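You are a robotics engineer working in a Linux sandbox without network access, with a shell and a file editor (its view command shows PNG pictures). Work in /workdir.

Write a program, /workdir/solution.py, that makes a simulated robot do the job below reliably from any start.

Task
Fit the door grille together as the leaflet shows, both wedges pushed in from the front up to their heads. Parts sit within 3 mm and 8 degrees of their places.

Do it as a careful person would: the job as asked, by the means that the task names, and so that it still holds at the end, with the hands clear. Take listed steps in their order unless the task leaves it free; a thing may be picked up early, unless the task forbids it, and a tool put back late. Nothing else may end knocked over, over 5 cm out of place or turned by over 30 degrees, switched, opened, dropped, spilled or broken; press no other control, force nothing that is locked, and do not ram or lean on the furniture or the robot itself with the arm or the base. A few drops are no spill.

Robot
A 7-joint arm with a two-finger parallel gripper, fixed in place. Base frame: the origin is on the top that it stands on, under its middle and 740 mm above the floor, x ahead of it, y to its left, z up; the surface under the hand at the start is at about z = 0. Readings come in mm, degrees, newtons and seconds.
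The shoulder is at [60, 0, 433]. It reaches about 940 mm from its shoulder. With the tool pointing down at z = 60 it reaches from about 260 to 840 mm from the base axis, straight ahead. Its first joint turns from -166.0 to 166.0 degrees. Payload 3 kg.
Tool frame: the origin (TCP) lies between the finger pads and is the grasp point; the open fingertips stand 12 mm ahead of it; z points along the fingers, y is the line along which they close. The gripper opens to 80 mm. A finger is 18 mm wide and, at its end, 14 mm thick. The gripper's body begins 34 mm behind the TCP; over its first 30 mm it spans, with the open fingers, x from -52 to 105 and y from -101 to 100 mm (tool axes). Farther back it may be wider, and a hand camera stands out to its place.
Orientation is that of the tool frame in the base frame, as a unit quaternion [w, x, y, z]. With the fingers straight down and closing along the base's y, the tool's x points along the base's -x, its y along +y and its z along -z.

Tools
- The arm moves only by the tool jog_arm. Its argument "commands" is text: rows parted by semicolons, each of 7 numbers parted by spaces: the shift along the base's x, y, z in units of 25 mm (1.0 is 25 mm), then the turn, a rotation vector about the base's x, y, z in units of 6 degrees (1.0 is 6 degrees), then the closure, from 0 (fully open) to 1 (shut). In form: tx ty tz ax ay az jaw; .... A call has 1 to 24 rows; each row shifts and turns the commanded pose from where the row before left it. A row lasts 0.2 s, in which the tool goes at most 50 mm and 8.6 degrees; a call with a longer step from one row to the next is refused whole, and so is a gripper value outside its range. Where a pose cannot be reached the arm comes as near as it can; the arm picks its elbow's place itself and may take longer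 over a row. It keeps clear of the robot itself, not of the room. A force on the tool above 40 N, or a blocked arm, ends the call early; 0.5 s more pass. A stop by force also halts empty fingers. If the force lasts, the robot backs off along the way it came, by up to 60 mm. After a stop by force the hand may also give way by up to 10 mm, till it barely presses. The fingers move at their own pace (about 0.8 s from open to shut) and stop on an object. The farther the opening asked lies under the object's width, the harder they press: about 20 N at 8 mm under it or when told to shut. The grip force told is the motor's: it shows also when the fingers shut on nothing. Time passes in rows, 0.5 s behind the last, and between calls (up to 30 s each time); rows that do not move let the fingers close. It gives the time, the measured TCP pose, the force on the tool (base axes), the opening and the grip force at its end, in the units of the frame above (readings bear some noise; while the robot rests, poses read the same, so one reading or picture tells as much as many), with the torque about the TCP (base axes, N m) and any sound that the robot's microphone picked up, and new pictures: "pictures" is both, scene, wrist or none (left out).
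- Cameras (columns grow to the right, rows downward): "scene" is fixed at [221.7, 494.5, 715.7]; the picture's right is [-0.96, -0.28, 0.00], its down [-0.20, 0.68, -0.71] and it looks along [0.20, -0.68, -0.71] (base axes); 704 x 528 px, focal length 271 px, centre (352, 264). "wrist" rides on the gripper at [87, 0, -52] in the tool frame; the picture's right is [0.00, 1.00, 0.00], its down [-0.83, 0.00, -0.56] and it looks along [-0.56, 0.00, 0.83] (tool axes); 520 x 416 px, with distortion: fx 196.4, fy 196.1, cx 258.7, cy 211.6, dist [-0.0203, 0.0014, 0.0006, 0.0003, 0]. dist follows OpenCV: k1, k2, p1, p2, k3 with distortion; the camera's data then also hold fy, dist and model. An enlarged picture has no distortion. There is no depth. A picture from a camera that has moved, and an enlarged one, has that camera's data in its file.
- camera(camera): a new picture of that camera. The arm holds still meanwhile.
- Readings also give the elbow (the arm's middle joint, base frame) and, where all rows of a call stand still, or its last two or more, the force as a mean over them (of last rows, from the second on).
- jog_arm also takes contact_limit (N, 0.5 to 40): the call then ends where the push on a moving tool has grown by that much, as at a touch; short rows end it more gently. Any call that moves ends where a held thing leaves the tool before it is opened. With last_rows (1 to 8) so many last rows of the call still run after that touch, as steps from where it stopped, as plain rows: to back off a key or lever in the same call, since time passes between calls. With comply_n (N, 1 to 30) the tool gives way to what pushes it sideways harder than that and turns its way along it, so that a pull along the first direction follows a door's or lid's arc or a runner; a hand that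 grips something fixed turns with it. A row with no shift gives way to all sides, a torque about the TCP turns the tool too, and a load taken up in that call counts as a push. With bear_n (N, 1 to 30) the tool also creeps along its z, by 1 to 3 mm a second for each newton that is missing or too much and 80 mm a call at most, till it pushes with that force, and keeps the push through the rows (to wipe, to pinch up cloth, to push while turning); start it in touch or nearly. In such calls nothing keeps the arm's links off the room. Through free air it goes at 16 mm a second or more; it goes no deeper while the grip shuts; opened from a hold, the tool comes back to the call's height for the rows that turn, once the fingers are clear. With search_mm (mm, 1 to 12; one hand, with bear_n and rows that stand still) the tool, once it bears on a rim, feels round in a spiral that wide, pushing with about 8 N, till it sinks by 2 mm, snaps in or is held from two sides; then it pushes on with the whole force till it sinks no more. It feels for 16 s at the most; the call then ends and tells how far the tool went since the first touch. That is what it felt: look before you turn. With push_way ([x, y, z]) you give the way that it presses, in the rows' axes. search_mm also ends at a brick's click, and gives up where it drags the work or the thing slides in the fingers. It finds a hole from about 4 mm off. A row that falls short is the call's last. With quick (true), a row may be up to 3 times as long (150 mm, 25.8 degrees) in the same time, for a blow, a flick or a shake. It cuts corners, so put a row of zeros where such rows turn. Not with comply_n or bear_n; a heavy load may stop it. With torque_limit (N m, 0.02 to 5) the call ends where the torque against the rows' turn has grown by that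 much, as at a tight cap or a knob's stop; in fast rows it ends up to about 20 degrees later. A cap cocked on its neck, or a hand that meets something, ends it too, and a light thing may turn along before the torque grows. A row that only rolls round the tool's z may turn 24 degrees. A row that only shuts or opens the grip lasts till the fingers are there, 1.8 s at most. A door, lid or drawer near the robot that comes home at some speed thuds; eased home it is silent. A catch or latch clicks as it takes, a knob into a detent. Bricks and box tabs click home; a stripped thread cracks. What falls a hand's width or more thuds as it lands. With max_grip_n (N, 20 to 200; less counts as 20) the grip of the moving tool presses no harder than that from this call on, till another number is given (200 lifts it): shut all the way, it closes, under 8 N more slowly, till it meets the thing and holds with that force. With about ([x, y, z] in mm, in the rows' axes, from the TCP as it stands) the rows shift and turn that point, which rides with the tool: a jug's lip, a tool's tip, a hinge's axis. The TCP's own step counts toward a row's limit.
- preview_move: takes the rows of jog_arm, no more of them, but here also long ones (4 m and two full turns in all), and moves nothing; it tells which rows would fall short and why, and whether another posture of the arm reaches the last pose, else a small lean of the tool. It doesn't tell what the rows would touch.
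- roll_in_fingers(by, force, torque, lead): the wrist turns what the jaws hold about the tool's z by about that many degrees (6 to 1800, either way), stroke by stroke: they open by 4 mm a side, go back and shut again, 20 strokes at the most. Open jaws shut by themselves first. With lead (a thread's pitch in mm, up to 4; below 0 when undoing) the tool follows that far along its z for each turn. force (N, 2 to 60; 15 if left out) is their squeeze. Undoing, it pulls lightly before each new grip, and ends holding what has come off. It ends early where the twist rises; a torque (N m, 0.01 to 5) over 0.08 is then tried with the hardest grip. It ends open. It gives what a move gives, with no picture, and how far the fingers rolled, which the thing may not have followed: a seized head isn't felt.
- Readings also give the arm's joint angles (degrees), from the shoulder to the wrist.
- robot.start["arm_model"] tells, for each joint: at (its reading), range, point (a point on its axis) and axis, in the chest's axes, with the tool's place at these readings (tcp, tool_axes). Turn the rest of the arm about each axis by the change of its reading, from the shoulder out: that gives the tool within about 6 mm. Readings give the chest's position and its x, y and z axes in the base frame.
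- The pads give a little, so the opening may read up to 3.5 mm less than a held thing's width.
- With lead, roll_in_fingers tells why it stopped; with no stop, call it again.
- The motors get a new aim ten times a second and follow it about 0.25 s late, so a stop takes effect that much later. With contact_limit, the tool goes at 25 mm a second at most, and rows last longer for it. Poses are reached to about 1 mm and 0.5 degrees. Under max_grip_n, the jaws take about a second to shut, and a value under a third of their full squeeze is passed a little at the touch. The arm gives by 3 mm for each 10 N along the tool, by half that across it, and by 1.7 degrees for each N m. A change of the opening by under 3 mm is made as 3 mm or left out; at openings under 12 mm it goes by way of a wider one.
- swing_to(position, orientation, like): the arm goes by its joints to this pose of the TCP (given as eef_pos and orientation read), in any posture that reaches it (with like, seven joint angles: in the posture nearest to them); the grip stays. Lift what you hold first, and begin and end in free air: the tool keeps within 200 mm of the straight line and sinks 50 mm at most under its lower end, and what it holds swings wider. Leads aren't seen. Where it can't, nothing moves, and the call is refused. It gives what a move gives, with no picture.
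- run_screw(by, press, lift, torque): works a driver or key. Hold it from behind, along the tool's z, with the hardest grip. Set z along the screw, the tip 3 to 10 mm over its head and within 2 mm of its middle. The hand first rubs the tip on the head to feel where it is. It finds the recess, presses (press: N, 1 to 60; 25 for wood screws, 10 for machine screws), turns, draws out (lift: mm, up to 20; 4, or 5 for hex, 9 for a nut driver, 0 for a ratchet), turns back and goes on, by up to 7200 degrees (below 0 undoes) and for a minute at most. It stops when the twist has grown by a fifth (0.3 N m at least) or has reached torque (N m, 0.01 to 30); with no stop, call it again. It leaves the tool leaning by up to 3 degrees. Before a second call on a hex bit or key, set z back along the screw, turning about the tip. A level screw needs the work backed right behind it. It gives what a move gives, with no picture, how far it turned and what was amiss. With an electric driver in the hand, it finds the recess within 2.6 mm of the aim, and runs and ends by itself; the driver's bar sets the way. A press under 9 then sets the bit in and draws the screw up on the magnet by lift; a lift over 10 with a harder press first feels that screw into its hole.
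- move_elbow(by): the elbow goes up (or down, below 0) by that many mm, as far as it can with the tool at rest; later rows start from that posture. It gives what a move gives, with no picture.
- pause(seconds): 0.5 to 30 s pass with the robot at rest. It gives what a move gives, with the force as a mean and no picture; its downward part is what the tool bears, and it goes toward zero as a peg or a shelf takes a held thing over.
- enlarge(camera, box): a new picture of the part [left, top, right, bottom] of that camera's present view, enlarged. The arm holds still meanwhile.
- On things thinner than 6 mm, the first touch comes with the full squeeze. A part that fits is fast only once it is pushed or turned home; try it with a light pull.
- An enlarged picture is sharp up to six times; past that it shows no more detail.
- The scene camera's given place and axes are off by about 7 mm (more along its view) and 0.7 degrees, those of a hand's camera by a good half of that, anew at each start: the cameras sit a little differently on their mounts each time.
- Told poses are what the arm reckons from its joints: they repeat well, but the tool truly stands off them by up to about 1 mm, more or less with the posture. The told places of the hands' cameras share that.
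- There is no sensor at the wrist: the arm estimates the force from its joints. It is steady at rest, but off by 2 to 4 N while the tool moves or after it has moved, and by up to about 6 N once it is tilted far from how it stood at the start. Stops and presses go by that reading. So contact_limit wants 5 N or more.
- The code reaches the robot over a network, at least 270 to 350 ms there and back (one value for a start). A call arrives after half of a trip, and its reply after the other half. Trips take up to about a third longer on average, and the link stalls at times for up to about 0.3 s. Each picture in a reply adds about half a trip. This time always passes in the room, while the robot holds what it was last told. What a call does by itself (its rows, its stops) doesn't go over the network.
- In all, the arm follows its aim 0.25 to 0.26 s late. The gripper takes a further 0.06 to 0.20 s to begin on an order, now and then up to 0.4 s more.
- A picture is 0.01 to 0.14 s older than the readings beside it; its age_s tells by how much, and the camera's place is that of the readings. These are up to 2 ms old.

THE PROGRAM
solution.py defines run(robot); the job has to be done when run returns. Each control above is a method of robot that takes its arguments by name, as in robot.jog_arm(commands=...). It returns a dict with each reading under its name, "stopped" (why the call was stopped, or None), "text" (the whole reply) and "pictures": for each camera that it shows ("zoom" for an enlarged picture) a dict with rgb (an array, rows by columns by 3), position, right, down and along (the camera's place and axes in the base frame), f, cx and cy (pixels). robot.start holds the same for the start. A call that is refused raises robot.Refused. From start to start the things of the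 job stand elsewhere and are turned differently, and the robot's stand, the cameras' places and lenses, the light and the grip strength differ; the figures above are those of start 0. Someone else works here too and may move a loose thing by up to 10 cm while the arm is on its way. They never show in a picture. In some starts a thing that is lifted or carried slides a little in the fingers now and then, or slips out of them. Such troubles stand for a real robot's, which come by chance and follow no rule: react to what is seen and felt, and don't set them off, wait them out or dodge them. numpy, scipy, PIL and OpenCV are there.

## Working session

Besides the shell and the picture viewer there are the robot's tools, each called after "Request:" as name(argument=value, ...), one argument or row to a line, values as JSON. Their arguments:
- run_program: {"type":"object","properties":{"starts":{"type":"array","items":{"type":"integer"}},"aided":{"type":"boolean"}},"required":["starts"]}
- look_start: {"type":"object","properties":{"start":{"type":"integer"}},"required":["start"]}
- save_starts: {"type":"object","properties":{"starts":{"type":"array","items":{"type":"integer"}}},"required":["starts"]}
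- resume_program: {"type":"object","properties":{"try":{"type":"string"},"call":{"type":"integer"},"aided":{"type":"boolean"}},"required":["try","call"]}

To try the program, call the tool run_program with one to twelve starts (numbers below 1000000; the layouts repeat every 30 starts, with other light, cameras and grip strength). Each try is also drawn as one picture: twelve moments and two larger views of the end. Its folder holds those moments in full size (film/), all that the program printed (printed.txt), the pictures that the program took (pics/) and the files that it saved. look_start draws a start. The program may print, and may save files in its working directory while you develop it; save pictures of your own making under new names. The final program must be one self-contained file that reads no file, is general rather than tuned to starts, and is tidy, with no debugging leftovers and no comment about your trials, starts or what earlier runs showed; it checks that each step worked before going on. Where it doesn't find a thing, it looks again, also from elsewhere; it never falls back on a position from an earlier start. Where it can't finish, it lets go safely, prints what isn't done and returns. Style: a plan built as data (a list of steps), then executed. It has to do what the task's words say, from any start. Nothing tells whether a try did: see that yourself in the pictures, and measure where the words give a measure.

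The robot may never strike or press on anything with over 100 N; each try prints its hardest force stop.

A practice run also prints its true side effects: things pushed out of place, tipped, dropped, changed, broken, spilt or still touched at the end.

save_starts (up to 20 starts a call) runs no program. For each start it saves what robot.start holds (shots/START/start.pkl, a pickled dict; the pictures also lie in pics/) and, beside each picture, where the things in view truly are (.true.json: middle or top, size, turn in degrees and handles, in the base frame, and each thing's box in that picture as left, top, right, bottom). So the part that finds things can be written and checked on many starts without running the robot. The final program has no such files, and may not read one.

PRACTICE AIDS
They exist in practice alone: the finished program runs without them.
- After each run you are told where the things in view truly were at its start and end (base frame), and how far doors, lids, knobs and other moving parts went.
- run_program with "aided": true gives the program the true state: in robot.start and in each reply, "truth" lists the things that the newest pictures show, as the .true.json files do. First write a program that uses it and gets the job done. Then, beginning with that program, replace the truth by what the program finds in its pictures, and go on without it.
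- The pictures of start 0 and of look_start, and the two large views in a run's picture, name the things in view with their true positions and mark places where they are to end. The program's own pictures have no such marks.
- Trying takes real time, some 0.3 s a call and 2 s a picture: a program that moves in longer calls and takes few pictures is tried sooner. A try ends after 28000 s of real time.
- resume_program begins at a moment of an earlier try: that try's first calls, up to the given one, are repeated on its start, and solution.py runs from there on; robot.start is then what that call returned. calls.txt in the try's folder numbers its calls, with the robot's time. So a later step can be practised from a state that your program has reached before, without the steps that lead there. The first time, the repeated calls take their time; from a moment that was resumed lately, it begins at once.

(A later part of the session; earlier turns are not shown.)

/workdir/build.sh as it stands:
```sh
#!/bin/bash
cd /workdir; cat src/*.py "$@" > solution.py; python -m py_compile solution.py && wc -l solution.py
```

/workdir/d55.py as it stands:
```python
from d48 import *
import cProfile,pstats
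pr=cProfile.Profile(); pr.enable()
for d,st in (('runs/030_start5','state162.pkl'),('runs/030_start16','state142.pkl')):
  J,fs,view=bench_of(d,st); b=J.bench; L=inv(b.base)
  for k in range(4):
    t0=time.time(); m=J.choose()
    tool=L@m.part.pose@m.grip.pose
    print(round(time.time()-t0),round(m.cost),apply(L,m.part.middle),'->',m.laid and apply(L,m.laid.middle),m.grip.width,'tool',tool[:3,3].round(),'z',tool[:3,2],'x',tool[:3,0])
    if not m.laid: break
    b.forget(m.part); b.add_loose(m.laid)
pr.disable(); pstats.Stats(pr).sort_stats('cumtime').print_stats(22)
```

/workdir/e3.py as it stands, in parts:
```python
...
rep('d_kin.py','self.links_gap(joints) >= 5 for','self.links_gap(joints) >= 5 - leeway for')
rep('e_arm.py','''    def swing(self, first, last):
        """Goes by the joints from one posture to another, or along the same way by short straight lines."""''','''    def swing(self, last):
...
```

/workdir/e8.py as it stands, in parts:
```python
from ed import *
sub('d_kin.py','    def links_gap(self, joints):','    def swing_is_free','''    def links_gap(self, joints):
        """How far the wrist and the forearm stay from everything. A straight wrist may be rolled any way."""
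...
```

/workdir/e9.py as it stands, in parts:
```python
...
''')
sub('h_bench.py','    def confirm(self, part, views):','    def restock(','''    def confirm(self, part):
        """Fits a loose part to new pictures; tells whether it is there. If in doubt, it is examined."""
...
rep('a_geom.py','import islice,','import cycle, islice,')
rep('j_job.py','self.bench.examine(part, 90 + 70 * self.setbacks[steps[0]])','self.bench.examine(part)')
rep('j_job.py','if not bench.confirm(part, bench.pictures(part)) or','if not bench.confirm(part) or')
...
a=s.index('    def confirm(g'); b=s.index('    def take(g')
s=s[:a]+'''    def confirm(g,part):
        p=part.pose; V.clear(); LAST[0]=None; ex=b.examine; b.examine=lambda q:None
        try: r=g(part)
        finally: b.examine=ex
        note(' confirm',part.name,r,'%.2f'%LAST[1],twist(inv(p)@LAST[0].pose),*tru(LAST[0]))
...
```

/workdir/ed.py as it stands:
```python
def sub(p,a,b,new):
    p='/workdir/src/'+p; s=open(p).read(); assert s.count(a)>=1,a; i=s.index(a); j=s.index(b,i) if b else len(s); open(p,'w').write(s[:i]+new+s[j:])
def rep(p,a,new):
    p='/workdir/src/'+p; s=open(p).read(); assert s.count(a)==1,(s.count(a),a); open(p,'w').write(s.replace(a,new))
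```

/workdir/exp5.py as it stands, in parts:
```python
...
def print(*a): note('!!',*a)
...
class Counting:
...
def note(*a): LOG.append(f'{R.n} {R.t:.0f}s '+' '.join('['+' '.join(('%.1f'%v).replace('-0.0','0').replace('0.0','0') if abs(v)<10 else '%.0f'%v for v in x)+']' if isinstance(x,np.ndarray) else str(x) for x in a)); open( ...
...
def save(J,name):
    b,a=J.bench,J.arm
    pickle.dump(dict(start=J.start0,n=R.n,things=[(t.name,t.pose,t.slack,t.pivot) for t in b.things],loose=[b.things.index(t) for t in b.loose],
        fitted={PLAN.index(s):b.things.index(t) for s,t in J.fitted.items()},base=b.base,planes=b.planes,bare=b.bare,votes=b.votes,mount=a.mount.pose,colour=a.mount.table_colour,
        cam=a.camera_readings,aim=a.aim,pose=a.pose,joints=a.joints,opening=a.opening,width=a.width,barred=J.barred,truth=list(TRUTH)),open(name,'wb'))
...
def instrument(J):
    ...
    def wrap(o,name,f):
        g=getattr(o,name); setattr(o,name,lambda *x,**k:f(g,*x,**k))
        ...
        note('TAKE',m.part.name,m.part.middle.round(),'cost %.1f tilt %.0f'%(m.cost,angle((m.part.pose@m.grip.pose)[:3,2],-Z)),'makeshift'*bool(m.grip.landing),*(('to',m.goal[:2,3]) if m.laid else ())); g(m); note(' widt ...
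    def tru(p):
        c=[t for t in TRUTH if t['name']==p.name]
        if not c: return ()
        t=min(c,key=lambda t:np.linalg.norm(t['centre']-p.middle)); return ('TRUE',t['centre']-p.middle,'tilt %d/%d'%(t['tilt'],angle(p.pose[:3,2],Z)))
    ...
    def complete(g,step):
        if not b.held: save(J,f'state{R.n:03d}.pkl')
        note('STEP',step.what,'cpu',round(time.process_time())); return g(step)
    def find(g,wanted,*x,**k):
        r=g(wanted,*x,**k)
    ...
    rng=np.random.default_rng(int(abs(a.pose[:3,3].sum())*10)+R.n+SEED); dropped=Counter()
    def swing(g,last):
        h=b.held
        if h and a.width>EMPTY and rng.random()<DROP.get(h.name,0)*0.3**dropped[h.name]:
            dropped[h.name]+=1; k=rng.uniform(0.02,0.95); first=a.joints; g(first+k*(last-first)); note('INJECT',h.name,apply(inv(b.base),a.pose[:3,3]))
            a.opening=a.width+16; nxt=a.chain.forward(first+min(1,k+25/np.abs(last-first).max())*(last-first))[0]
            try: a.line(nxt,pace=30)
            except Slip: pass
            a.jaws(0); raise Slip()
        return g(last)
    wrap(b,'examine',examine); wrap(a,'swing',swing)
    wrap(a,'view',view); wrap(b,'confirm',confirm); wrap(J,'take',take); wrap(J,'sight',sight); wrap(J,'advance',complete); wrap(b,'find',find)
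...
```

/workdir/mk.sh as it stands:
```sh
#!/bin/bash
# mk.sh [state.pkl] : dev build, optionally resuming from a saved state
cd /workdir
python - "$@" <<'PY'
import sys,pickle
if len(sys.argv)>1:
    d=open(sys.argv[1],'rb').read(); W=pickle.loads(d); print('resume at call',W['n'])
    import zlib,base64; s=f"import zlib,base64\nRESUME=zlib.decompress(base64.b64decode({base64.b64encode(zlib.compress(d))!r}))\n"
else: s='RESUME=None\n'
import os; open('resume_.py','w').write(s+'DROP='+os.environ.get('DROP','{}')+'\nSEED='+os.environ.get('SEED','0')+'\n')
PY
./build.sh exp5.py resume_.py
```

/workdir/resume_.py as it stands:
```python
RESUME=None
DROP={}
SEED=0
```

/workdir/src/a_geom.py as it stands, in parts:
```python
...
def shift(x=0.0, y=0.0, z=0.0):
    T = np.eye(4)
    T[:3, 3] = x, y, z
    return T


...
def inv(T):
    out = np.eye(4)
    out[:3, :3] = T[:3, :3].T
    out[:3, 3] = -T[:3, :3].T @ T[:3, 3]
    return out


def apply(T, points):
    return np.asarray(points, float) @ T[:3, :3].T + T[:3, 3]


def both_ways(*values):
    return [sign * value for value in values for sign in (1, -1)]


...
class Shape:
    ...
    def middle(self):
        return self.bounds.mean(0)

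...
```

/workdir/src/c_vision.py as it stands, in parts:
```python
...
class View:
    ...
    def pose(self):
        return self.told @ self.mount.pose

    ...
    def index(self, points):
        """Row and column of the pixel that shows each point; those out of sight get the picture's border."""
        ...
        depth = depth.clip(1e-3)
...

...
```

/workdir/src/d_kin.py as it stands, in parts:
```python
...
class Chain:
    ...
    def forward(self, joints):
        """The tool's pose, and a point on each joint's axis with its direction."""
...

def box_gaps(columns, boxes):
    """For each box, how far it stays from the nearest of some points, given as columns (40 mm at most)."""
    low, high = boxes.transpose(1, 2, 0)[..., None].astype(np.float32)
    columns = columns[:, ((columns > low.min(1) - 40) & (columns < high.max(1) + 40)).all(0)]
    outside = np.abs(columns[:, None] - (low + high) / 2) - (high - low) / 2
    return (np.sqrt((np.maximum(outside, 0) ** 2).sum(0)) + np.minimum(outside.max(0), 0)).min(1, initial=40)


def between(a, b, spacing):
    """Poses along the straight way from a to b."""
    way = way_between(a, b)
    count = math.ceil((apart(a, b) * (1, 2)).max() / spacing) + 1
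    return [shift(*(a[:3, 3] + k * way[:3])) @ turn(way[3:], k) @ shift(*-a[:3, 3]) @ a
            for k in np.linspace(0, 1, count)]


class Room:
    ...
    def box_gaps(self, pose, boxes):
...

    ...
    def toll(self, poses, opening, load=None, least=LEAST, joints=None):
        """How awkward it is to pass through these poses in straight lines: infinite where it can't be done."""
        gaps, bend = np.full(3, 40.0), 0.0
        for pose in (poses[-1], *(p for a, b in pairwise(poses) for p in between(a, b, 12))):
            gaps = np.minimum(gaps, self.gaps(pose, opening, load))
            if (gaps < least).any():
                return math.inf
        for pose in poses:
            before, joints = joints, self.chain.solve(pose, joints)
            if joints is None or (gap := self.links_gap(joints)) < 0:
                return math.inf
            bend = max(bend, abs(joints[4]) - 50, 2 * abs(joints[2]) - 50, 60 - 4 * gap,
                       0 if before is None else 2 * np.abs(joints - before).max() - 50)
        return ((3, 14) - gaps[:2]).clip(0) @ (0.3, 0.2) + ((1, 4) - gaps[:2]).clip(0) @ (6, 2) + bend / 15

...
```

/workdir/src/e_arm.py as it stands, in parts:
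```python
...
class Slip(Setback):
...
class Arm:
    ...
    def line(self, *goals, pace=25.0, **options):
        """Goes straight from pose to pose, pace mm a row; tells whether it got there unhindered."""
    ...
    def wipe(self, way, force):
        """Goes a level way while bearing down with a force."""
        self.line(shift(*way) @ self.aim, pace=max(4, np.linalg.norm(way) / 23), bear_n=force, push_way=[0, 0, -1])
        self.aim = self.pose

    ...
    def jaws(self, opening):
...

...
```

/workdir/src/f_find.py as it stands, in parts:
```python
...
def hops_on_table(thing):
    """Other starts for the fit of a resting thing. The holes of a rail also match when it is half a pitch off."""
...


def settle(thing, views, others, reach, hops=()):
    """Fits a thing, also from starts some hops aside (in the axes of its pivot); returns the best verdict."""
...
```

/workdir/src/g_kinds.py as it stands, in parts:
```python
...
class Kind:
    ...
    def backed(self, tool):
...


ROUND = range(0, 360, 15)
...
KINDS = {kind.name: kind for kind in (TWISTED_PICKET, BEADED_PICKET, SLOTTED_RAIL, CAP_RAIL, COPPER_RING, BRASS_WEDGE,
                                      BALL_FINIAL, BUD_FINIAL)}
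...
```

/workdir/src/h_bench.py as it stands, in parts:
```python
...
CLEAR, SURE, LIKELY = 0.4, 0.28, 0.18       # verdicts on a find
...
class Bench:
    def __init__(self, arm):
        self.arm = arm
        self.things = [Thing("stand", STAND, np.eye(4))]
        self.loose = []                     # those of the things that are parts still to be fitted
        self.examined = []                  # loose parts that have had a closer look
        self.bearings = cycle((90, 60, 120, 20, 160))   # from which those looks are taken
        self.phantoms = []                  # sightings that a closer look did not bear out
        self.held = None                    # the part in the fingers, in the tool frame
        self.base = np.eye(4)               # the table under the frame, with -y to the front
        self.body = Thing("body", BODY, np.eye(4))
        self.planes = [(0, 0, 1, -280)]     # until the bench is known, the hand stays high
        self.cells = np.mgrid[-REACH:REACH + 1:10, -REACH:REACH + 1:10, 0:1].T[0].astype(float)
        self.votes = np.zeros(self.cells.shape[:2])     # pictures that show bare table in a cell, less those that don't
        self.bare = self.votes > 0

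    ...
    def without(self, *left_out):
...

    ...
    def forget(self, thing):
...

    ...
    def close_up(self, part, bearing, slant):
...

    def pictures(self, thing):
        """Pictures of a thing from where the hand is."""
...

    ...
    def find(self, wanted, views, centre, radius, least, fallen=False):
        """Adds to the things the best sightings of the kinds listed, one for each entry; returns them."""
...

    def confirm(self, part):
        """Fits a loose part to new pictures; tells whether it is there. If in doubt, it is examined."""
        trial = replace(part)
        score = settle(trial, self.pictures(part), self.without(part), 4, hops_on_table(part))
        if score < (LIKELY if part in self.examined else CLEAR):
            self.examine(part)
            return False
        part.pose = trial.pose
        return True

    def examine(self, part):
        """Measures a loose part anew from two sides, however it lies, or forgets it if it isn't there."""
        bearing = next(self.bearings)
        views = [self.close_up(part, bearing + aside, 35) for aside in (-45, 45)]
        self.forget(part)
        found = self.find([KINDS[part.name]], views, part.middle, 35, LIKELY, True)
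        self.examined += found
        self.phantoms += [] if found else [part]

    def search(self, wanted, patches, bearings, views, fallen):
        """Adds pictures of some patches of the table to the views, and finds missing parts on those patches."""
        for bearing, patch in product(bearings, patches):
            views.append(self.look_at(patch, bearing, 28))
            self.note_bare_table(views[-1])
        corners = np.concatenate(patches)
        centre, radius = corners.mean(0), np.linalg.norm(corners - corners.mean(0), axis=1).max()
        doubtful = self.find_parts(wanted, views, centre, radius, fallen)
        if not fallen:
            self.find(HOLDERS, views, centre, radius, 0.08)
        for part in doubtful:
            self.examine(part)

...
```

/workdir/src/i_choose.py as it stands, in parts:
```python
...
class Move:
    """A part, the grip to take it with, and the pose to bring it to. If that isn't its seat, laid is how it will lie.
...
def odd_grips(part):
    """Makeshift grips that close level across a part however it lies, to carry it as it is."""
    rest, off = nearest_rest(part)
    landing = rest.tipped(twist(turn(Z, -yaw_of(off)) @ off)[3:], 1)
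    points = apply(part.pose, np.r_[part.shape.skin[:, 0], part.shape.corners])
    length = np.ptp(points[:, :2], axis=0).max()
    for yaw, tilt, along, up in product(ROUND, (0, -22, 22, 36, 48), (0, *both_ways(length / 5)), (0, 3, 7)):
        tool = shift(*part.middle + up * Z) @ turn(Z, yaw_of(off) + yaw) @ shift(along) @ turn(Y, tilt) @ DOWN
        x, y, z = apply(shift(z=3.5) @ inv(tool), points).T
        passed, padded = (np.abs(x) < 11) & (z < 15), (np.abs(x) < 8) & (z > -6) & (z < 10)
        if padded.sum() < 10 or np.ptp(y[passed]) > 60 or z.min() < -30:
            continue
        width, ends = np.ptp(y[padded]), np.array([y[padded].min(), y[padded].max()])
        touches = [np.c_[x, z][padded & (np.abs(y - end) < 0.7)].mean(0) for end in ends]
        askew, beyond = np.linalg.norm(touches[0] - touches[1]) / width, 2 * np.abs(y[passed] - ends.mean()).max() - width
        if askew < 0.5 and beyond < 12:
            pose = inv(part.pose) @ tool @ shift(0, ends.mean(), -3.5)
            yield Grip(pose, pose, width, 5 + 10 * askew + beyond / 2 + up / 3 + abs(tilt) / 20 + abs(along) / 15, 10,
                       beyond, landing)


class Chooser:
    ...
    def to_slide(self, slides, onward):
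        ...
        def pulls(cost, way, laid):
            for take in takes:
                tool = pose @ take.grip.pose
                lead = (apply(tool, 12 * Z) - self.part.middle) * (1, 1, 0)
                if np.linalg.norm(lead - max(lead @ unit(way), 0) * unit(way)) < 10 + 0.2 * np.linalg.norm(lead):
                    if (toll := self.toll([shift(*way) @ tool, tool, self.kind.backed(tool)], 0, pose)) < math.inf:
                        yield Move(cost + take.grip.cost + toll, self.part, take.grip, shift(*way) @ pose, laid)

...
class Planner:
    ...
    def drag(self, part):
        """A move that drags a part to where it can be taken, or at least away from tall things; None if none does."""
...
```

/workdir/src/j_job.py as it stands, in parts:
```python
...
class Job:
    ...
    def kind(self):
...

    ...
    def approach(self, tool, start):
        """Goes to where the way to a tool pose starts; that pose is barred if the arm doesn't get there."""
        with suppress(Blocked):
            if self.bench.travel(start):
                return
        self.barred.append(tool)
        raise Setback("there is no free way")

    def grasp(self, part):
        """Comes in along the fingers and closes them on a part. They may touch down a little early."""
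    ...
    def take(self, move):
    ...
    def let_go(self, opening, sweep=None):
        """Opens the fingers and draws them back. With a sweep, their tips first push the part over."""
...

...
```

```bash
cd /workdir; python - <<'E'
from ed import *
sub('d_kin.py','def box_gaps(columns, boxes):','def between','''def box_gaps(columns, boxes):
    """For each box, how far it stays from the nearest of some points, given as columns (40 mm at most)."""
    low, high = boxes.transpose(1, 2, 0)[..., None].astype(np.float32, order="C")
    columns = columns.compress(((columns > low.min(1) - 40) & (columns < high.max(1) + 40)).all(0), 1)
    outside = np.abs(columns[:, None] - (low + high) / 2) - (high - low) / 2
    return (np.sqrt((np.maximum(outside, 0) ** 2).sum(0)) + np.minimum(outside.max(0), 0)).min(1, initial=40)


''')
E
./build.sh; export OMP_NUM_THREADS=1 OPENBLAS_NUM_THREADS=1; sed -i "s/sort_stats('cumtime').print_stats(22)/sort_stats('tottime').print_stats(8)/" d55.py; python d55.py | cut -c1-170 | grep -v '^$' | head -24
```

```text
2223 solution.py
16 45 [-12.87 -46.32   9.14] -> [167.13 -46.4    4.  ] 0 tool [-13. -50.  32.] z [ 0.    0.79 -0.62] x [0.   0.62 0.79]
1 4 [167.13 -46.4    4.  ] -> None 24 tool [167. -46.  13.] z [-0.  0. -1.] x [ 1. -0. -0.]
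17 55 [ 15.86 -45.56   9.12] -> [140.86 -45.56   4.  ] 0 tool [ 16. -49.  32.] z [-0.    0.79 -0.62] x [-0.    0.62  0.79]
11 17 [140.86 -45.56   4.  ] -> [ -84.63 -226.36    4.  ] 24.000000000000057 tool [178. -46.  14.] z [-0. -0. -1.] x [ 1.  0. -0.]
1 3 [ -84.63 -226.36    4.  ] -> None 24 tool [ -85. -226.   13.] z [-0. -0. -1.] x [ 1. -0. -0.]
         31673809 function calls (31651328 primitive calls) in 46.002 seconds
   Ordered by: internal time
   List reduced from 427 to 8 due to restriction <8>
   ncalls  tottime  percall  cumtime  percall filename:lineno(function)
    42374    5.413    0.000    7.371    0.000 /workdir/src/d_kin.py:87(box_gaps)
  1660593    3.284    0.000    3.284    0.000 {method 'reduce' of 'numpy.ufunc' objects}
   418331    3.108    0.000    4.015    0.000 /workdir/src/a_geom.py:28(turn)
    64753    2.932    0.000   19.782    0.000 /workdir/src/d_kin.py:95(between)
    21148    2.715    0.000    8.944    0.000 /workdir/src/i_choose.py:50(odd_grips)
   129586    2.700    0.000   10.861    0.000 /workdir/src/a_geom.py:66(way_between)
```

```bash
cd /workdir; python - <<'E'
from ed import *
sub('d_kin.py','        gaps, bend = np.full(3, 40.0), 0.0\n','        for pose in poses:\n            before','''        if any((self.gaps(pose, opening, load) < least).any() for pose in poses):
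            return math.inf
        passed = [pose for a, b in pairwise([poses[0], *poses]) for pose in between(a, b, 12)[1:]]
        gaps, bend = np.min([self.gaps(pose, opening, load) for pose in (poses[0], *passed)], 0), 0.0
        if (gaps < least).any():
            return math.inf
''')
s=open('/workdir/exp5.py').read()
s=s.replace("    def tru(p):","""    def drag(g,m):
        L=inv(b.base); tool=L@m.part.pose@m.grip.pose
        note('DRAG',m.part.name,apply(L,m.part.middle),'to',apply(L,m.laid.middle),'tool',tool[:3,3],tool[:3,2],'cost %.0f'%m.cost); g(m)
    def wipe(g,way,f):
        p=a.pose; g(way,f); note(' wiped',(inv(b.base)@p)[:3,3],(inv(b.base)@a.pose)[:3,3],'F',a.force)
    wrap(J,'drag',drag); wrap(a,'wipe',wipe)
    def tru(p):""")
s=s.replace("        if not b.held: save(J,f'state{R.n:03d}.pkl')\n","        if not b.held: save(J,f'state{R.n:03d}.pkl')\n        if len(J.fitted)>=UPTO: raise SystemError('enough')\n")
open('/workdir/exp5.py','w').write(s)
s=open('/workdir/mk.sh').read()
s=s.replace("+'\\nSEED='","+'\\nUPTO='+os.environ.get('UPTO','99')+'\\nSEED='")
open('/workdir/mk.sh','w').write(s)
E
UPTO=4 ./mk.sh runs/030_start5/state162.pkl; cat resume_.py | tail -3 | cut -c1-100; cat lg.sh
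```

```text
resume at call 162
2360 solution.py
DROP={}
UPTO=4
SEED=0
#!/bin/bash
grep -v "^  File\|^    \|^Trace\|^<run" /workdir/runs/$1/log.txt | awk -v a=${2:-0} -v b=${3:-9999} '$1>=a && $1<=b' | cut -c1-190
```

Request:
resume_program(
  try="030_start5",
  call=162,
  aided=true,
)

```text
start 5: the program ran to its end; ended at 758 s after 82 calls; force stops 0; side effects: none; picture: runs/031_start5/film.png
truly, at the start (base frame, mm): twisted picket middle [442.0, -711.0, 95.0], turned 135.0 degrees; ball finial middle [150.0, -516.0, 21.0], turned -57.0 degrees; beaded picket middle [364.0, -633.0, 95.0], turned 135.0 degrees; bud finial middle [52.0, -292.0, 22.0], turned 74.0 degrees; twisted picket middle [403.0, -672.0, 95.0], turned 135.0 degrees; ball finial middle [192.0, -117.0, 21.0], turned -92.0 degrees; copper ring middle [537.0, -580.0, 29.0], turned 135.0 degrees; copper ring middle [495.0, -622.0, 29.0], turned 135.0 degrees; copper ring middle [481.0, -523.0, 29.0], turned 135.0 degrees; copper ring middle [438.0, -566.0, 29.0], turned 135.0 degrees; slotted rail middle [303.0, -387.0, 16.0], turned 139.0 degrees; cap rail middle [337.0, -327.0, 16.0], turned 135.0 degrees; brass wedge middle [161.0, -191.0, 10.0], turned 109.0 degrees; brass wedge middle [172.0, -77.0, 10.0], turned 144.0 degrees
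truly, at the end (base frame, mm): twisted picket middle [187.0, -406.0, 99.0], turned 137.0 degrees; ball finial middle [150.0, -516.0, 21.0], turned -57.0 degrees; beaded picket middle [222.0, -442.0, 99.0], turned 136.0 degrees; bud finial middle [52.0, -292.0, 22.0], turned 74.0 degrees; twisted picket middle [258.0, -478.0, 99.0], turned 135.0 degrees; ball finial middle [192.0, -117.0, 21.0], turned -92.0 degrees; copper ring middle [537.0, -580.0, 29.0], turned 135.0 degrees; copper ring middle [495.0, -622.0, 29.0], turned 135.0 degrees; copper ring middle [481.0, -523.0, 29.0], turned 135.0 degrees; copper ring middle [438.0, -566.0, 29.0], turned 135.0 degrees; slotted rail middle [264.0, -418.0, 9.0], turned 135.0 degrees; cap rail middle [337.0, -327.0, 16.0], turned 135.0 degrees; brass wedge middle [161.0, -191.0, 10.0], turned 109.0 degrees; brass wedge middle [172.0, -77.0, 10.0], turned 144.0 degrees; leaflet middle [21.0, -646.0, 133.0], turned 133.0 degrees
10 setbacks 3 fitted; t 756.9 cpu 155 MB 186
```

```bash
cd /workdir; ./lg.sh 031_start5 | head -40; sed -n '163,175p' runs/031_start5/calls.txt; ls runs/031_start5 | head -30 | tr '\n' ' '
```

```text
162 0s STEP slotted rail cpu 1
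162 0s DRAG slotted rail [-13 -46 9.1] to [167 -46 4.0] tool [-13 -50 32] [0 0.8 -0.6] cost 45
168 480s  confirm slotted rail False 0.00 [-0.2 0.1 -0.5 1.1 0 0] TRUE [0 0.4 0.3] tilt 26/27
174 492s  find ['slotte'] slotte [-13 -46 8.8] TRUE [-0.1 0.1 0.2] tilt 26/26
174 492s  examine slotted rail 0.79 [-13 -46 8.8] TRUE [-0.1 0.1 0.2] tilt 26/26
174 492s !! slotted rail: it is no longer where it was
174 492s STEP slotted rail cpu 19
174 492s DRAG slotted rail [-13 -46 8.8] to [167 -46 4.0] tool [-13 -50 32] [0 0.8 -0.6] cost 45
178 513s  confirm slotted rail False 0.00 [-0.2 0.4 -0.2 1.0 0.2 0] TRUE [0 0.5 0.3] tilt 26/27
185 534s  find ['slotte'] slotte [-13 -46 9.2] TRUE [0.2 0 -0.2] tilt 26/26
185 534s  examine slotted rail 0.77 [-13 -46 9.2] TRUE [0.2 0 -0.2] tilt 26/26
185 534s !! slotted rail: it is no longer where it was
185 534s STEP slotted rail cpu 39
185 534s DRAG slotted rail [-13 -46 9.2] to [167 -46 4.0] tool [-13 -50 32] [0 0.8 -0.6] cost 45
188 555s  confirm slotted rail False 0.00 [-0.5 -0.2 -0.5 0.7 -0.1 0] TRUE [-0.2 0.4 0.3] tilt 26/26
192 565s  find ['slotte'] slotte [-13 -46 9.0] TRUE [-0.1 0 0] tilt 26/26
192 565s  examine slotted rail 0.74 [-13 -46 9.0] TRUE [-0.1 0 0] tilt 26/26
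192 565s !! slotted rail: it is no longer where it was
192 565s STEP slotted rail cpu 58
192 565s DRAG slotted rail [-13 -46 9.0] to [167 -47 4.0] tool [-13 -50 32] [0 0.8 -0.6] cost 45
197 589s  confirm slotted rail False 0.00 [-0.2 0.1 -0.3 0.3 0.1 0] TRUE [-0.1 0.3 0.2] tilt 26/26
204 609s  find ['slotte'] slotte [-13 -46 9.0] TRUE [0.2 -0.1 0] tilt 26/24
204 609s  examine slotted rail 0.77 [-13 -46 9.0] TRUE [0.2 -0.1 0] tilt 26/24
204 609s !! slotted rail: it is no longer where it was
204 609s STEP slotted rail cpu 77
204 609s DRAG slotted rail [-13 -46 9.0] to [167 -46 4.0] tool [-13 -50 32] [0 0.8 -0.6] cost 45
209 634s  confirm slotted rail False 0.00 [-0.5 0.1 -0.3 1.2 -0.2 0] TRUE [0 0.3 0.3] tilt 26/25
215 645s  find ['slotte'] slotte [-13 -46 8.5] TRUE [0 0.2 0.5] tilt 26/27
215 645s  examine slotted rail 0.71 [-13 -46 8.5] TRUE [0 0.2 0.5] tilt 26/27
215 645s !! slotted rail: it is no longer where it was
215 645s STEP slotted rail cpu 97
215 645s DRAG slotted rail [-13 -46 8.5] to [167 -46 4.0] tool [-13 -50 31] [0 0.8 -0.6] cost 45
220 669s  confirm slotted rail False 0.00 [-0.3 0.4 0.2 0.3 0 0] TRUE [0 0.6 0.2] tilt 26/27
226 681s  find ['slotte'] slotte [-13 -46 8.5] TRUE [0.1 0.3 0.5] tilt 26/25
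226 681s  examine slotted rail 0.79 [-13 -46 8.5] TRUE [0.1 0.3 0.5] tilt 26/25
226 681s !! slotted rail: it is no longer where it was
226 681s STEP slotted rail cpu 117
226 681s DRAG slotted rail [-13 -46 8.5] to [167 -46 4.0] tool [-13 -50 31] [0 0.8 -0.6] cost 45
230 704s  confirm slotted rail False 0.00 [0.4 -0.3 0.1 -1.8 -0.1 0] TRUE [-0.1 0.6 0.4] tilt 26/27
237 725s  find ['slotte'] slotte [-13 -46 9.1] TRUE [0.2 0.1 -0.1] tilt 26/26
163 474.1 s jog_arm
164 475.8 s jog_arm
165 478.4 s swing_to
166 480.1 s jog_arm
167 480.4 s enlarge
168 481.0 s enlarge
169 483.5 s jog_arm
170 487.4 s swing_to
171 488.6 s jog_arm
172 489.0 s enlarge
173 491.6 s swing_to
174 491.9 s enlarge
175 510.8 s jog_arm
calls.txt film film.png log.txt o168_000.jpg o168_001.jpg o174_002.jpg o174_003.jpg o178_004.jpg o178_005.jpg o185_006.jpg o185_007.jpg o188_008.jpg o188_009.jpg o192_010.jpg o192_011.jpg o197_012.jpg o197_013.jpg o204_014.jpg o204_015.jpg o209_016.jpg o209_017.jpg o215_018.jpg o215_019.jpg o220_020.jpg o220_021.jpg o226_022.jpg o226_023.jpg o230_024.jpg o230_025.jpg 
```

```bash
cd /workdir; python - <<'E'
from ed import *
rep('h_bench.py',"self.examined = []                  # loose parts that have had a closer look","self.examined = Counter()           # how many closer looks in a row have found a loose part where it is")
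sub('h_bench.py','    def confirm(self, part):','    def search(','''    def confirm(self, part):
        """Fits a loose part to new pictures; tells whether it is there. If in doubt, it is examined.

        Closer looks are trusted where these pictures don't show the part, or where two of them agree."""
        trial, looks = replace(part), self.examined[part]
        score = settle(trial, self.pictures(part), self.without(part), 4, hops_on_table(part))
        if score > (LIKELY if looks else CLEAR):
            part.pose = trial.pose
        elif looks < (2 if score else 1):
            self.examine(part)
            return False
        return True

    def examine(self, part):
        """Measures a loose part anew from two sides, however it lies, or forgets it if it isn't there."""
        bearing = next(self.bearings)
        views = [self.close_up(part, bearing + aside, 35) for aside in (-45, 45)]
        self.forget(part)
        for found in self.find([KINDS[part.name]], views, part.middle, 35, LIKELY, True):
            self.examined[found] = 1 + self.examined[part] * (np.linalg.norm(found.middle - part.middle) < 3)
            return
        self.phantoms.append(part)

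''')
rep('j_job.py','''            self.barred.append(tool)
            self.let_go(grip.opening)
''','''            self.barred.append(tool)
            self.bench.examined.clear()
            self.let_go(grip.opening)
''')
E
UPTO=4 ./mk.sh runs/030_start5/state162.pkl
```

```text
resume at call 162
2365 solution.py
```

Request:
resume_program(
  try="030_start5",
  call=162,
  aided=true,
)

```text
start 5: the program ran to its end; ended at 745 s after 99 calls; force stops 1, the hardest at 49 N; side effects: none; picture: runs/032_start5/film.png
truly, at the start (base frame, mm): twisted picket middle [442.0, -711.0, 95.0], turned 135.0 degrees; ball finial middle [150.0, -516.0, 21.0], turned -57.0 degrees; beaded picket middle [364.0, -633.0, 95.0], turned 135.0 degrees; bud finial middle [52.0, -292.0, 22.0], turned 74.0 degrees; twisted picket middle [403.0, -672.0, 95.0], turned 135.0 degrees; ball finial middle [192.0, -117.0, 21.0], turned -92.0 degrees; copper ring middle [537.0, -580.0, 29.0], turned 135.0 degrees; copper ring middle [495.0, -622.0, 29.0], turned 135.0 degrees; copper ring middle [481.0, -523.0, 29.0], turned 135.0 degrees; copper ring middle [438.0, -566.0, 29.0], turned 135.0 degrees; slotted rail middle [303.0, -387.0, 16.0], turned 139.0 degrees; cap rail middle [337.0, -327.0, 16.0], turned 135.0 degrees; brass wedge middle [161.0, -191.0, 10.0], turned 109.0 degrees; brass wedge middle [172.0, -77.0, 10.0], turned 144.0 degrees
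truly, at the end (base frame, mm): twisted picket middle [187.0, -407.0, 99.0], turned 137.0 degrees; ball finial middle [150.0, -516.0, 21.0], turned -57.0 degrees; beaded picket middle [222.0, -442.0, 99.0], turned 136.0 degrees; bud finial middle [52.0, -292.0, 22.0], turned 74.0 degrees; twisted picket middle [258.0, -478.0, 99.0], turned 135.0 degrees; ball finial middle [192.0, -117.0, 21.0], turned -92.0 degrees; copper ring middle [537.0, -580.0, 29.0], turned 135.0 degrees; copper ring middle [495.0, -622.0, 29.0], turned 135.0 degrees; copper ring middle [481.0, -523.0, 29.0], turned 135.0 degrees; copper ring middle [438.0, -566.0, 29.0], turned 135.0 degrees; slotted rail middle [223.0, -442.0, 118.0], turned -45.0 degrees; cap rail middle [337.0, -327.0, 16.0], turned 135.0 degrees; brass wedge middle [161.0, -191.0, 10.0], turned 109.0 degrees; brass wedge middle [172.0, -77.0, 10.0], turned 144.0 degrees
261 744s EXC SystemError('enough')
2 setbacks 4 fitted; t 744.5 cpu 104 MB 190
```

```bash
cd /workdir; ./lg.sh 032_start5 | head -50
```

```text
162 0s STEP slotted rail cpu 1
162 0s DRAG slotted rail [-13 -46 9.1] to [167 -46 4.0] tool [-13 -50 32] [0 0.8 -0.6] cost 45
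168 481s  confirm slotted rail False 0.00 [-0.3 0.2 -0.4 1.3 0.1 0] TRUE [0 0.6 0.2] tilt 26/27
174 492s  find ['slotte'] slotte [-13 -47 9.1] TRUE [-0.2 -0.2 -0.1] tilt 26/22
174 492s  examine slotted rail 0.78 [-13 -47 9.1] TRUE [-0.2 -0.2 -0.1] tilt 26/22
174 492s !! slotted rail: it is no longer where it was
174 492s STEP slotted rail cpu 22
174 492s DRAG slotted rail [-13 -47 9.1] to [167 -47 4.0] tool [-13 -51 31] [0 0.8 -0.6] cost 44
178 516s  confirm slotted rail True 0.00 [-0.3 0.7 -0.6 5.1 0.3 0] TRUE [0 0.3 0.4] tilt 26/27
180 524s   stop: row 11: the force on the tool changed by as much  [-0.6 1.9 0.5]
181 527s   stop: row 14: the force on the tool passed its limit at [-1.4 -0.1 -0.5]
181 527s  wiped [-14 -51 28] [66 -52 23] F [-1.4 -0.1 -0.5]
190 547s  find ['slotte'] slotte [50 -50 4.2] TRUE [0.7 0.3 -0.2] tilt 0/1
190 547s  examine slotted rail 0.86 [50 -50 4.2] TRUE [0.7 0.3 -0.2] tilt 0/1
190 547s STEP slotted rail cpu 45
190 547s DRAG slotted rail [50 -50 4.2] to [125 -52 4.0] tool [104 -53 23] [0.4 0.6 -0.7] cost 58
195 578s  confirm slotted rail True 0.81 [-0.4 0.2 -0.5 0.6 -0.1 0.1] TRUE [0.5 0.7 0.2] tilt 0/0
197 585s   stop: row 9: the force on the tool changed by as much a [-0.9 0 0.6]
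198 590s  wiped [102 -55 23] [175 -59 23] F [1.1 -2.9 10]
205 602s  find ['slotte'] slotte [122 -52 4.0] TRUE [-0.3 0.5 0] tilt 0/0
205 602s  examine slotted rail 0.83 [122 -52 4.0] TRUE [-0.3 0.5 0] tilt 0/0
205 602s STEP slotted rail cpu 67
205 602s TAKE slotted rail [173 -319 4.0] cost 20.9 tilt 0 makeshift to [-178 -342]
209 622s  confirm slotted rail True 0.81 [0.1 0 0 0 -0.2 0] TRUE [-0.2 0.5 0] tilt 0/0
214 632s  width 27.8
218 646s   stop: row 10: the held thing left the tool; the command [-0.4 -0.4 -0.4]
218 646s !! slotted rail: it has left the fingers
218 646s STEP slotted rail cpu 77
224 660s  find ['slotte'] slotte [345 207 4.0] TRUE [0.1 -0.2 0] tilt 0/0
228 677s  find ['slotte'] slotte [345 207 4.1] TRUE [0.2 0 -0.1] tilt 0/0
228 677s  examine slotted rail 0.67 [345 207 4.1] TRUE [0.2 0 -0.1] tilt 0/0
228 677s TAKE slotted rail [-168 -344 4.0] cost 3.5 tilt 0 
232 692s  confirm slotted rail True 0.79 [0.1 0.3 0 0 0.1 -0.1] TRUE [0 0.2 -0.1] tilt 0/0
237 702s  width 24.1
243 711s  sight 0.73 free 0.82 [-0.6 -0.9 0.1] hand [-1.4 0.2 -0.1 0.5] base [0 0 0] TRUE [0.8 -0.3 -1.1] tilt 0/0
247 716s  sight 0.69 free 0.81 [0.8 -0.9 -0.3] hand [-1.8 0.2 -0.1 0.5] base [0 0 0] TRUE [0.6 -1.2 -0.2] tilt 1/0
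250 726s   touch [-0.2 4.4 52 -0.3 -0.1 -0.1] F [-6.6 -5.4 -4.8]
251 729s   touch [-0.4 -3.0 52 -0.1 -0.2 -0.1] F [3.3 5.6 -2.5]
251 729s  feel [0 -0.7 0 0 0 -0.1]
254 732s  sight 0.74 free 0.81 [1.3 -1.1 -0.2] hand [-1.3 0.3 -0.1 0.8] TRUE [0.3 -0.3 -0.5] tilt 0/0
255 736s  pressed [-0.1 0.2 36 -0.1 0.1 0] F [-0.8 -0.3 -4.4]
259 739s  look_over slotted rail None 0.00 TRUE [0.1 -0.4 0.6] tilt 0/0
261 744s  look_over slotted rail [0.1 -0.5 0.7] 0.47 TRUE [0.1 -0.4 0.6] tilt 0/0
261 744s EXC SystemError('enough')
```

```bash
cd /workdir; python - <<'E'
import glob,re
for f in sorted(glob.glob('runs/02[5-9]*/log.txt')+glob.glob('runs/03*/log.txt')):
    L=open(f).read().split('\n'); C={int(l.split()[0]):l.split() for l in open(f.replace('log.txt','calls.txt')) if l[0].isdigit()}
    if 'INJECT' in ''.join(L): continue
    k=0
    for i,l in enumerate(L):
        if 'TAKE' in l: take=l; k+=1
        if ' width ' in l: w=l.split()
        if 'has left the fingers' in l:
            st=L[i-1] if 'left the tool' in L[i-1] else ''
            n=int(l.split()[0]); nxt=[x for x in L[i:i+8] if ' find [' in x and 'TRUE' in x][:1]
            print(f.split('/')[1],'take#',k,take.split()[3],'+',n-int(w[0]),'calls',int(l.split()[1][:-1])-int(w[1][:-1]),'s',re.findall(r'row \d+',st),C.get(n,['','','',''])[3],re.sub(r'.*\] \w+ (\[.*?\]) TRUE.*tilt','\\1',nxt[0]) if nxt else '')
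E
```

```text
Traceback (most recent call last):
  File "<stdin>", line 3, in <module>
FileNotFoundError: [Errno 2] No such file or directory: 'runs/025_start11/calls.txt'
```

```bash
cd /workdir; python - <<'E'
import glob,re,os
for f in sorted(glob.glob('runs/02[5-9]*/log.txt')+glob.glob('runs/03*/log.txt')):
    L=open(f).read().split('\n'); c=f.replace('log.txt','calls.txt'); C={int(l.split()[0]):l.split() for l in open(c) if l[0].isdigit()} if os.path.exists(c) else {}
    if 'INJECT' in ''.join(L): continue
    k=0; w=None
    for i,l in enumerate(L):
        if 'TAKE' in l: take=l; k+=1; w=None
        if ' width ' in l: w=l.split()
        if 'has left the fingers' in l:
            st=L[i-1] if 'left the tool' in L[i-1] else ''
            n=int(l.split()[0]); nxt=[x for x in L[i:i+8] if ' find [' in x and 'TRUE' in x][:1]
            print(f.split('/')[1],'take#',k,take.split()[3],*(('+',n-int(w[0]),'calls',int(l.split()[1][:-1])-int(w[1][:-1]),'s') if w else ('in lift',)),re.findall(r'row \d+',st),C.get(n,['','','',''])[3],re.sub(r'.*\] \w+ (\[.*?\]) TRUE.*tilt','\\1',nxt[0]) if nxt else '')
E
```

```text
025_start7 take# 5 beaded + 2 calls 7 s []  
026_start5 take# 12 brass + 1 calls 3 s ['row 6'] jog_arm 
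026_start5 take# 16 brass + 2 calls 6 s [] swing_to 
026_start7 take# 9 copper in lift ['row 5'] jog_arm 
026_start8 take# 1 slotted + 3 calls 11 s [] pause 
030_start11 take# 9 copper in lift ['row 5'] jog_arm [-240 -65 29] 0/0
030_start12 take# 1 slotted + 1 calls 4 s ['row 8'] jog_arm [-28 -92 16] 0/0
030_start12 take# 14 brass + 1 calls 2 s ['row 7'] jog_arm 363 832s  find ['brass '] brass  [209 -202 9.5] TRUE [0.8 2.2 0.5] tilt 0/0
030_start16 take# 1 slotted + 3 calls 12 s [] swing_to [16 -45 9.0] 27/25
030_start2 take# 6 copper in lift ['row 5'] pause [-242 -122 29] 0/0
030_start4 take# 9 copper in lift ['row 5'] jog_arm 
030_start5 take# 1 slotted + 1 calls 3 s ['row 4'] jog_arm [-19 -108 16] 0/0
030_start5 take# 2 slotted + 2 calls 6 s [] swing_to [-12 -46 8.8] 26/28
030_start6 take# 6 copper + 1 calls 2 s [] pause [-323 -108 29] 55/1
032_start5 take# 1 slotted + 4 calls 14 s ['row 10'] jog_arm [345 207 4.0] 0/0
```

```bash
cd /workdir; for r in 030_start5 030_start16 030_start12 026_start8; do echo == $r; ./lg.sh $r | grep -B5 -A3 "slotted rail: it has left\|picket: it has left" | cut -c1-150 | grep -v "STEP\|find" | head -16; done
```

```text
== 030_start5
40 86s TAKE slotted rail [303 -387 16] cost 5.4 tilt 0  to [-38 -322]
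45 126s  confirm slotted rail True 0.84 [-0.6 0.1 0 0 0 0] TRUE [-0.2 0.4 0] tilt 0/0
50 137s  width 24.1
51 140s   stop: row 4: the held thing left the tool; the commande [-0.4 -0.4 -2.4]
51 140s !! left twisted picket: it has left the fingers
61 168s  examine slotted rail 0.82 [-19 -108 16] TRUE [0.6 0.1 0] tilt 0/0
61 168s TAKE slotted rail [312 -379 16] cost 5.5 tilt 0  to [-38 -322]
65 194s  confirm slotted rail True 0.87 [-0.3 0.1 0 0 0.3 0.1] TRUE [0.5 0.4 0.1] tilt 0/0
70 205s  width 24.1
72 211s   stop: ing left the tool; the commanded pose is now the  [0.3 -1.5 -2.0]
72 211s !! left twisted picket: it has left the fingers
== 030_start16
36 76s TAKE slotted rail [235 -353 10] cost 8.5 tilt 0 makeshift to [-27 -328]
43 119s  confirm slotted rail True 0.73 [-0.5 -0.2 -0.6 -0.3 -0.1 0] TRUE [-0.3 -0.2 0.2] tilt 34/35
48 129s  width 24.0
51 141s   stop: ing left the tool; the commanded pose is now the  [-1.9 0.9 1.0]
51 141s !! left twisted picket: it has left the fingers
== 030_start12
38 101s TAKE slotted rail [419 77 16] cost 5.8 tilt 0  to [639 -207]
44 144s  confirm slotted rail True 0.82 [0.8 -0.8 -0.1 0 0.4 0] TRUE [1.1 0.9 0.1] tilt 0/0
49 154s  width 23.9
50 158s   stop: row 8: the held thing left the tool; the commande [-0.2 1.5 -1.5]
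50 158s !! left twisted picket: it has left the fingers
== 026_start8
44 119s TAKE slotted rail [371 293 16] cost 6.8 tilt 0  to [381 482]
50 157s  confirm slotted rail True 0.78 [-0.1 1.2 0 0 0.2 -0.1] TRUE [0.4 1.3 0.1] tilt 0/0
54 166s  width 24.0
57 177s   stop: ing left the tool; the commanded pose is now the  [2.1 -0.3 -1.7]
57 177s !! left twisted picket: it has left the fingers
60 183s TAKE twisted picket [671 402 95] cost 0.8 tilt 0 
```

```bash
cd /workdir; python - <<'E'
from ed import *
rep('e_arm.py','''        self.line(shift(*way) @ self.aim, pace=max(4, np.linalg.norm(way) / 23), bear_n=force, push_way=[0, 0, -1])
''','''        self.line(shift(*way) @ self.aim, pace=max(4, np.linalg.norm(way) / 23), bear_n=force, push_way=[0, 0, -1],
                  contact_limit=2 * force)
''')
rep('i_choose.py','''                    if (toll := self.toll([shift(*way) @ tool, tool, self.kind.backed(tool)], 0, pose)) < math.inf:
                        yield''','''                    sunk = shift(z=min(laid.middle[2] - self.part.middle[2], 0)) @ tool
                    toll = self.toll([shift(*way) @ sunk, shift(*0.3 * way) @ sunk, tool], 0, pose)
                    if toll < math.inf:
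                        yield''')
rep('i_choose.py',"yield Move(cost + take.grip.cost + toll,","yield Move(cost + take.cost / 2 + toll,")
rep('i_choose.py','''    for yaw, tilt, along, up in product(ROUND, (0, -22, 22, 36, 48), (0, *both_ways(length / 5)), (0, 3, 7)):''',
'''    yaws = (0, 180) if KINDS[part.name].long else ROUND
    for yaw, tilt, along, up in product(yaws, (0, -22, 22, 36, 48), (0, *both_ways(length / 5)), (0, 3, 7)):''')
s=open('/workdir/exp5.py').read()
i=s.index("    def swing(g,last):"); j=s.index("    wrap(b,'examine',examine)")
s=s[:i]+'''    FUSE=[None]
    def grasp(g,part):
        g(part); FUSE[0]=None
        if rng.random()<DROP.get(part.name,DROP.get('all',0))*0.3**dropped[len(J.fitted)]: FUSE[0]=int(rng.integers(4,34))+4*('picket' in part.name)
    def lose(go_on):
        FUSE[0]=None; dropped[len(J.fitted)]+=1; note('INJECT',b.held.name,apply(inv(b.base),a.pose[:3,3])); a.opening=a.width+14
        with suppress(Slip): go_on()
        a.aim=a.pose; a.jaws(0); raise Slip()
    def jog(g,steps,**o):
        if FUSE[0] is None or not b.held or a.opening>0: return g(steps,**o)
        k=FUSE[0]; FUSE[0]-=len(steps)
        if k>=len(steps): return g(steps,**o)
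        FUSE[0]=None
        if k and not g(steps[:k],**o): return False
        lose(lambda:g((list(steps[k:k+2])+[np.zeros(6)]*2)[:3]))
    def swing(g,last):
        if FUSE[0] is None or not b.held or a.opening>0: return g(last)
        k=FUSE[0]/14; FUSE[0]-=14
        if k>=1: return g(last)
        FUSE[0]=None; first=a.joints; k=min(max(k,0.03),0.95); g(first+k*(last-first))
        nxt=a.chain.forward(first+min(1,k+20/np.abs(last-first).max())*(last-first))[0]
        lose(lambda:a.line(nxt,pace=30))
    def disarm(g,*x): FUSE[0]=None; return g(*x)
    wrap(J,'grasp',grasp); wrap(a,'jog',jog); wrap(J,'let_go',disarm); wrap(J,'feel_for_middle',disarm)
'''+s[j:]
open('/workdir/exp5.py','w').write(s)
E
./build.sh;  export OMP_NUM_THREADS=1 OPENBLAS_NUM_THREADS=1; python d55.py | cut -c1-170 | grep -v '^$' | head -8; sed -n '/def to_slide/,/islice(moves, 8/p' src/i_choose.py
```

```text
2233 solution.py
9 47 [-12.87 -46.32   9.14] -> [167.13 -46.32   4.  ] 0 tool [-13. -50.  32.] z [ 0.    0.79 -0.62] x [0.   0.62 0.79]
1 4 [167.13 -46.32   4.  ] -> None 24 tool [167. -46.  13.] z [-0.  0. -1.] x [ 1. -0. -0.]
10 56 [ 15.86 -45.56   9.12] -> [140.86 -45.45   4.  ] 0 tool [ 16. -49.  32.] z [-0.    0.79 -0.62] x [-0.    0.62  0.79]
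7 17 [140.86 -45.45   4.  ] -> [ -84.63 -226.36    4.  ] 24.000000000000043 tool [178. -45.  14.] z [-0. -0. -1.] x [ 1.  0. -0.]
1 3 [ -84.63 -226.36    4.  ] -> None 24 tool [ -85. -226.   13.] z [-0. -0. -1.] x [ 1. -0. -0.]
         9958751 function calls (9923736 primitive calls) in 27.737 seconds
   Ordered by: internal time
   List reduced from 426 to 8 due to restriction <8>
    def to_slide(self, slides, onward):
        """A good way to drag the part by one of some slides, each a cost, a shift and how the part will lie then.

        The finger tips have to lead, for a part would swing round in front of them."""
        pose, takes = self.part.pose, sorted(self.takes(self.part.pose), key=lambda take: take.cost)

        def pulls(cost, way, laid):
            for take in takes:
                tool = pose @ take.grip.pose
                lead = (apply(tool, 12 * Z) - self.part.middle) * (1, 1, 0)
                if np.linalg.norm(lead - max(lead @ unit(way), 0) * unit(way)) < 10 + 0.2 * np.linalg.norm(lead):
                    sunk = shift(z=min(laid.middle[2] - self.part.middle[2], 0)) @ tool
                    toll = self.toll([shift(*way) @ sunk, shift(*0.3 * way) @ sunk, tool], 0, pose)
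                    if toll < math.inf:
                        yield Move(cost + take.cost / 2 + toll, self.part, take.grip, shift(*way) @ pose, laid)

        moves = filter(None, (cheapest(islice(pulls(*slide), 4)) for slide in slides))
        return cheapest(replace(move, cost=move.cost + onward(move.laid)) for move in islice(moves, 8))
```

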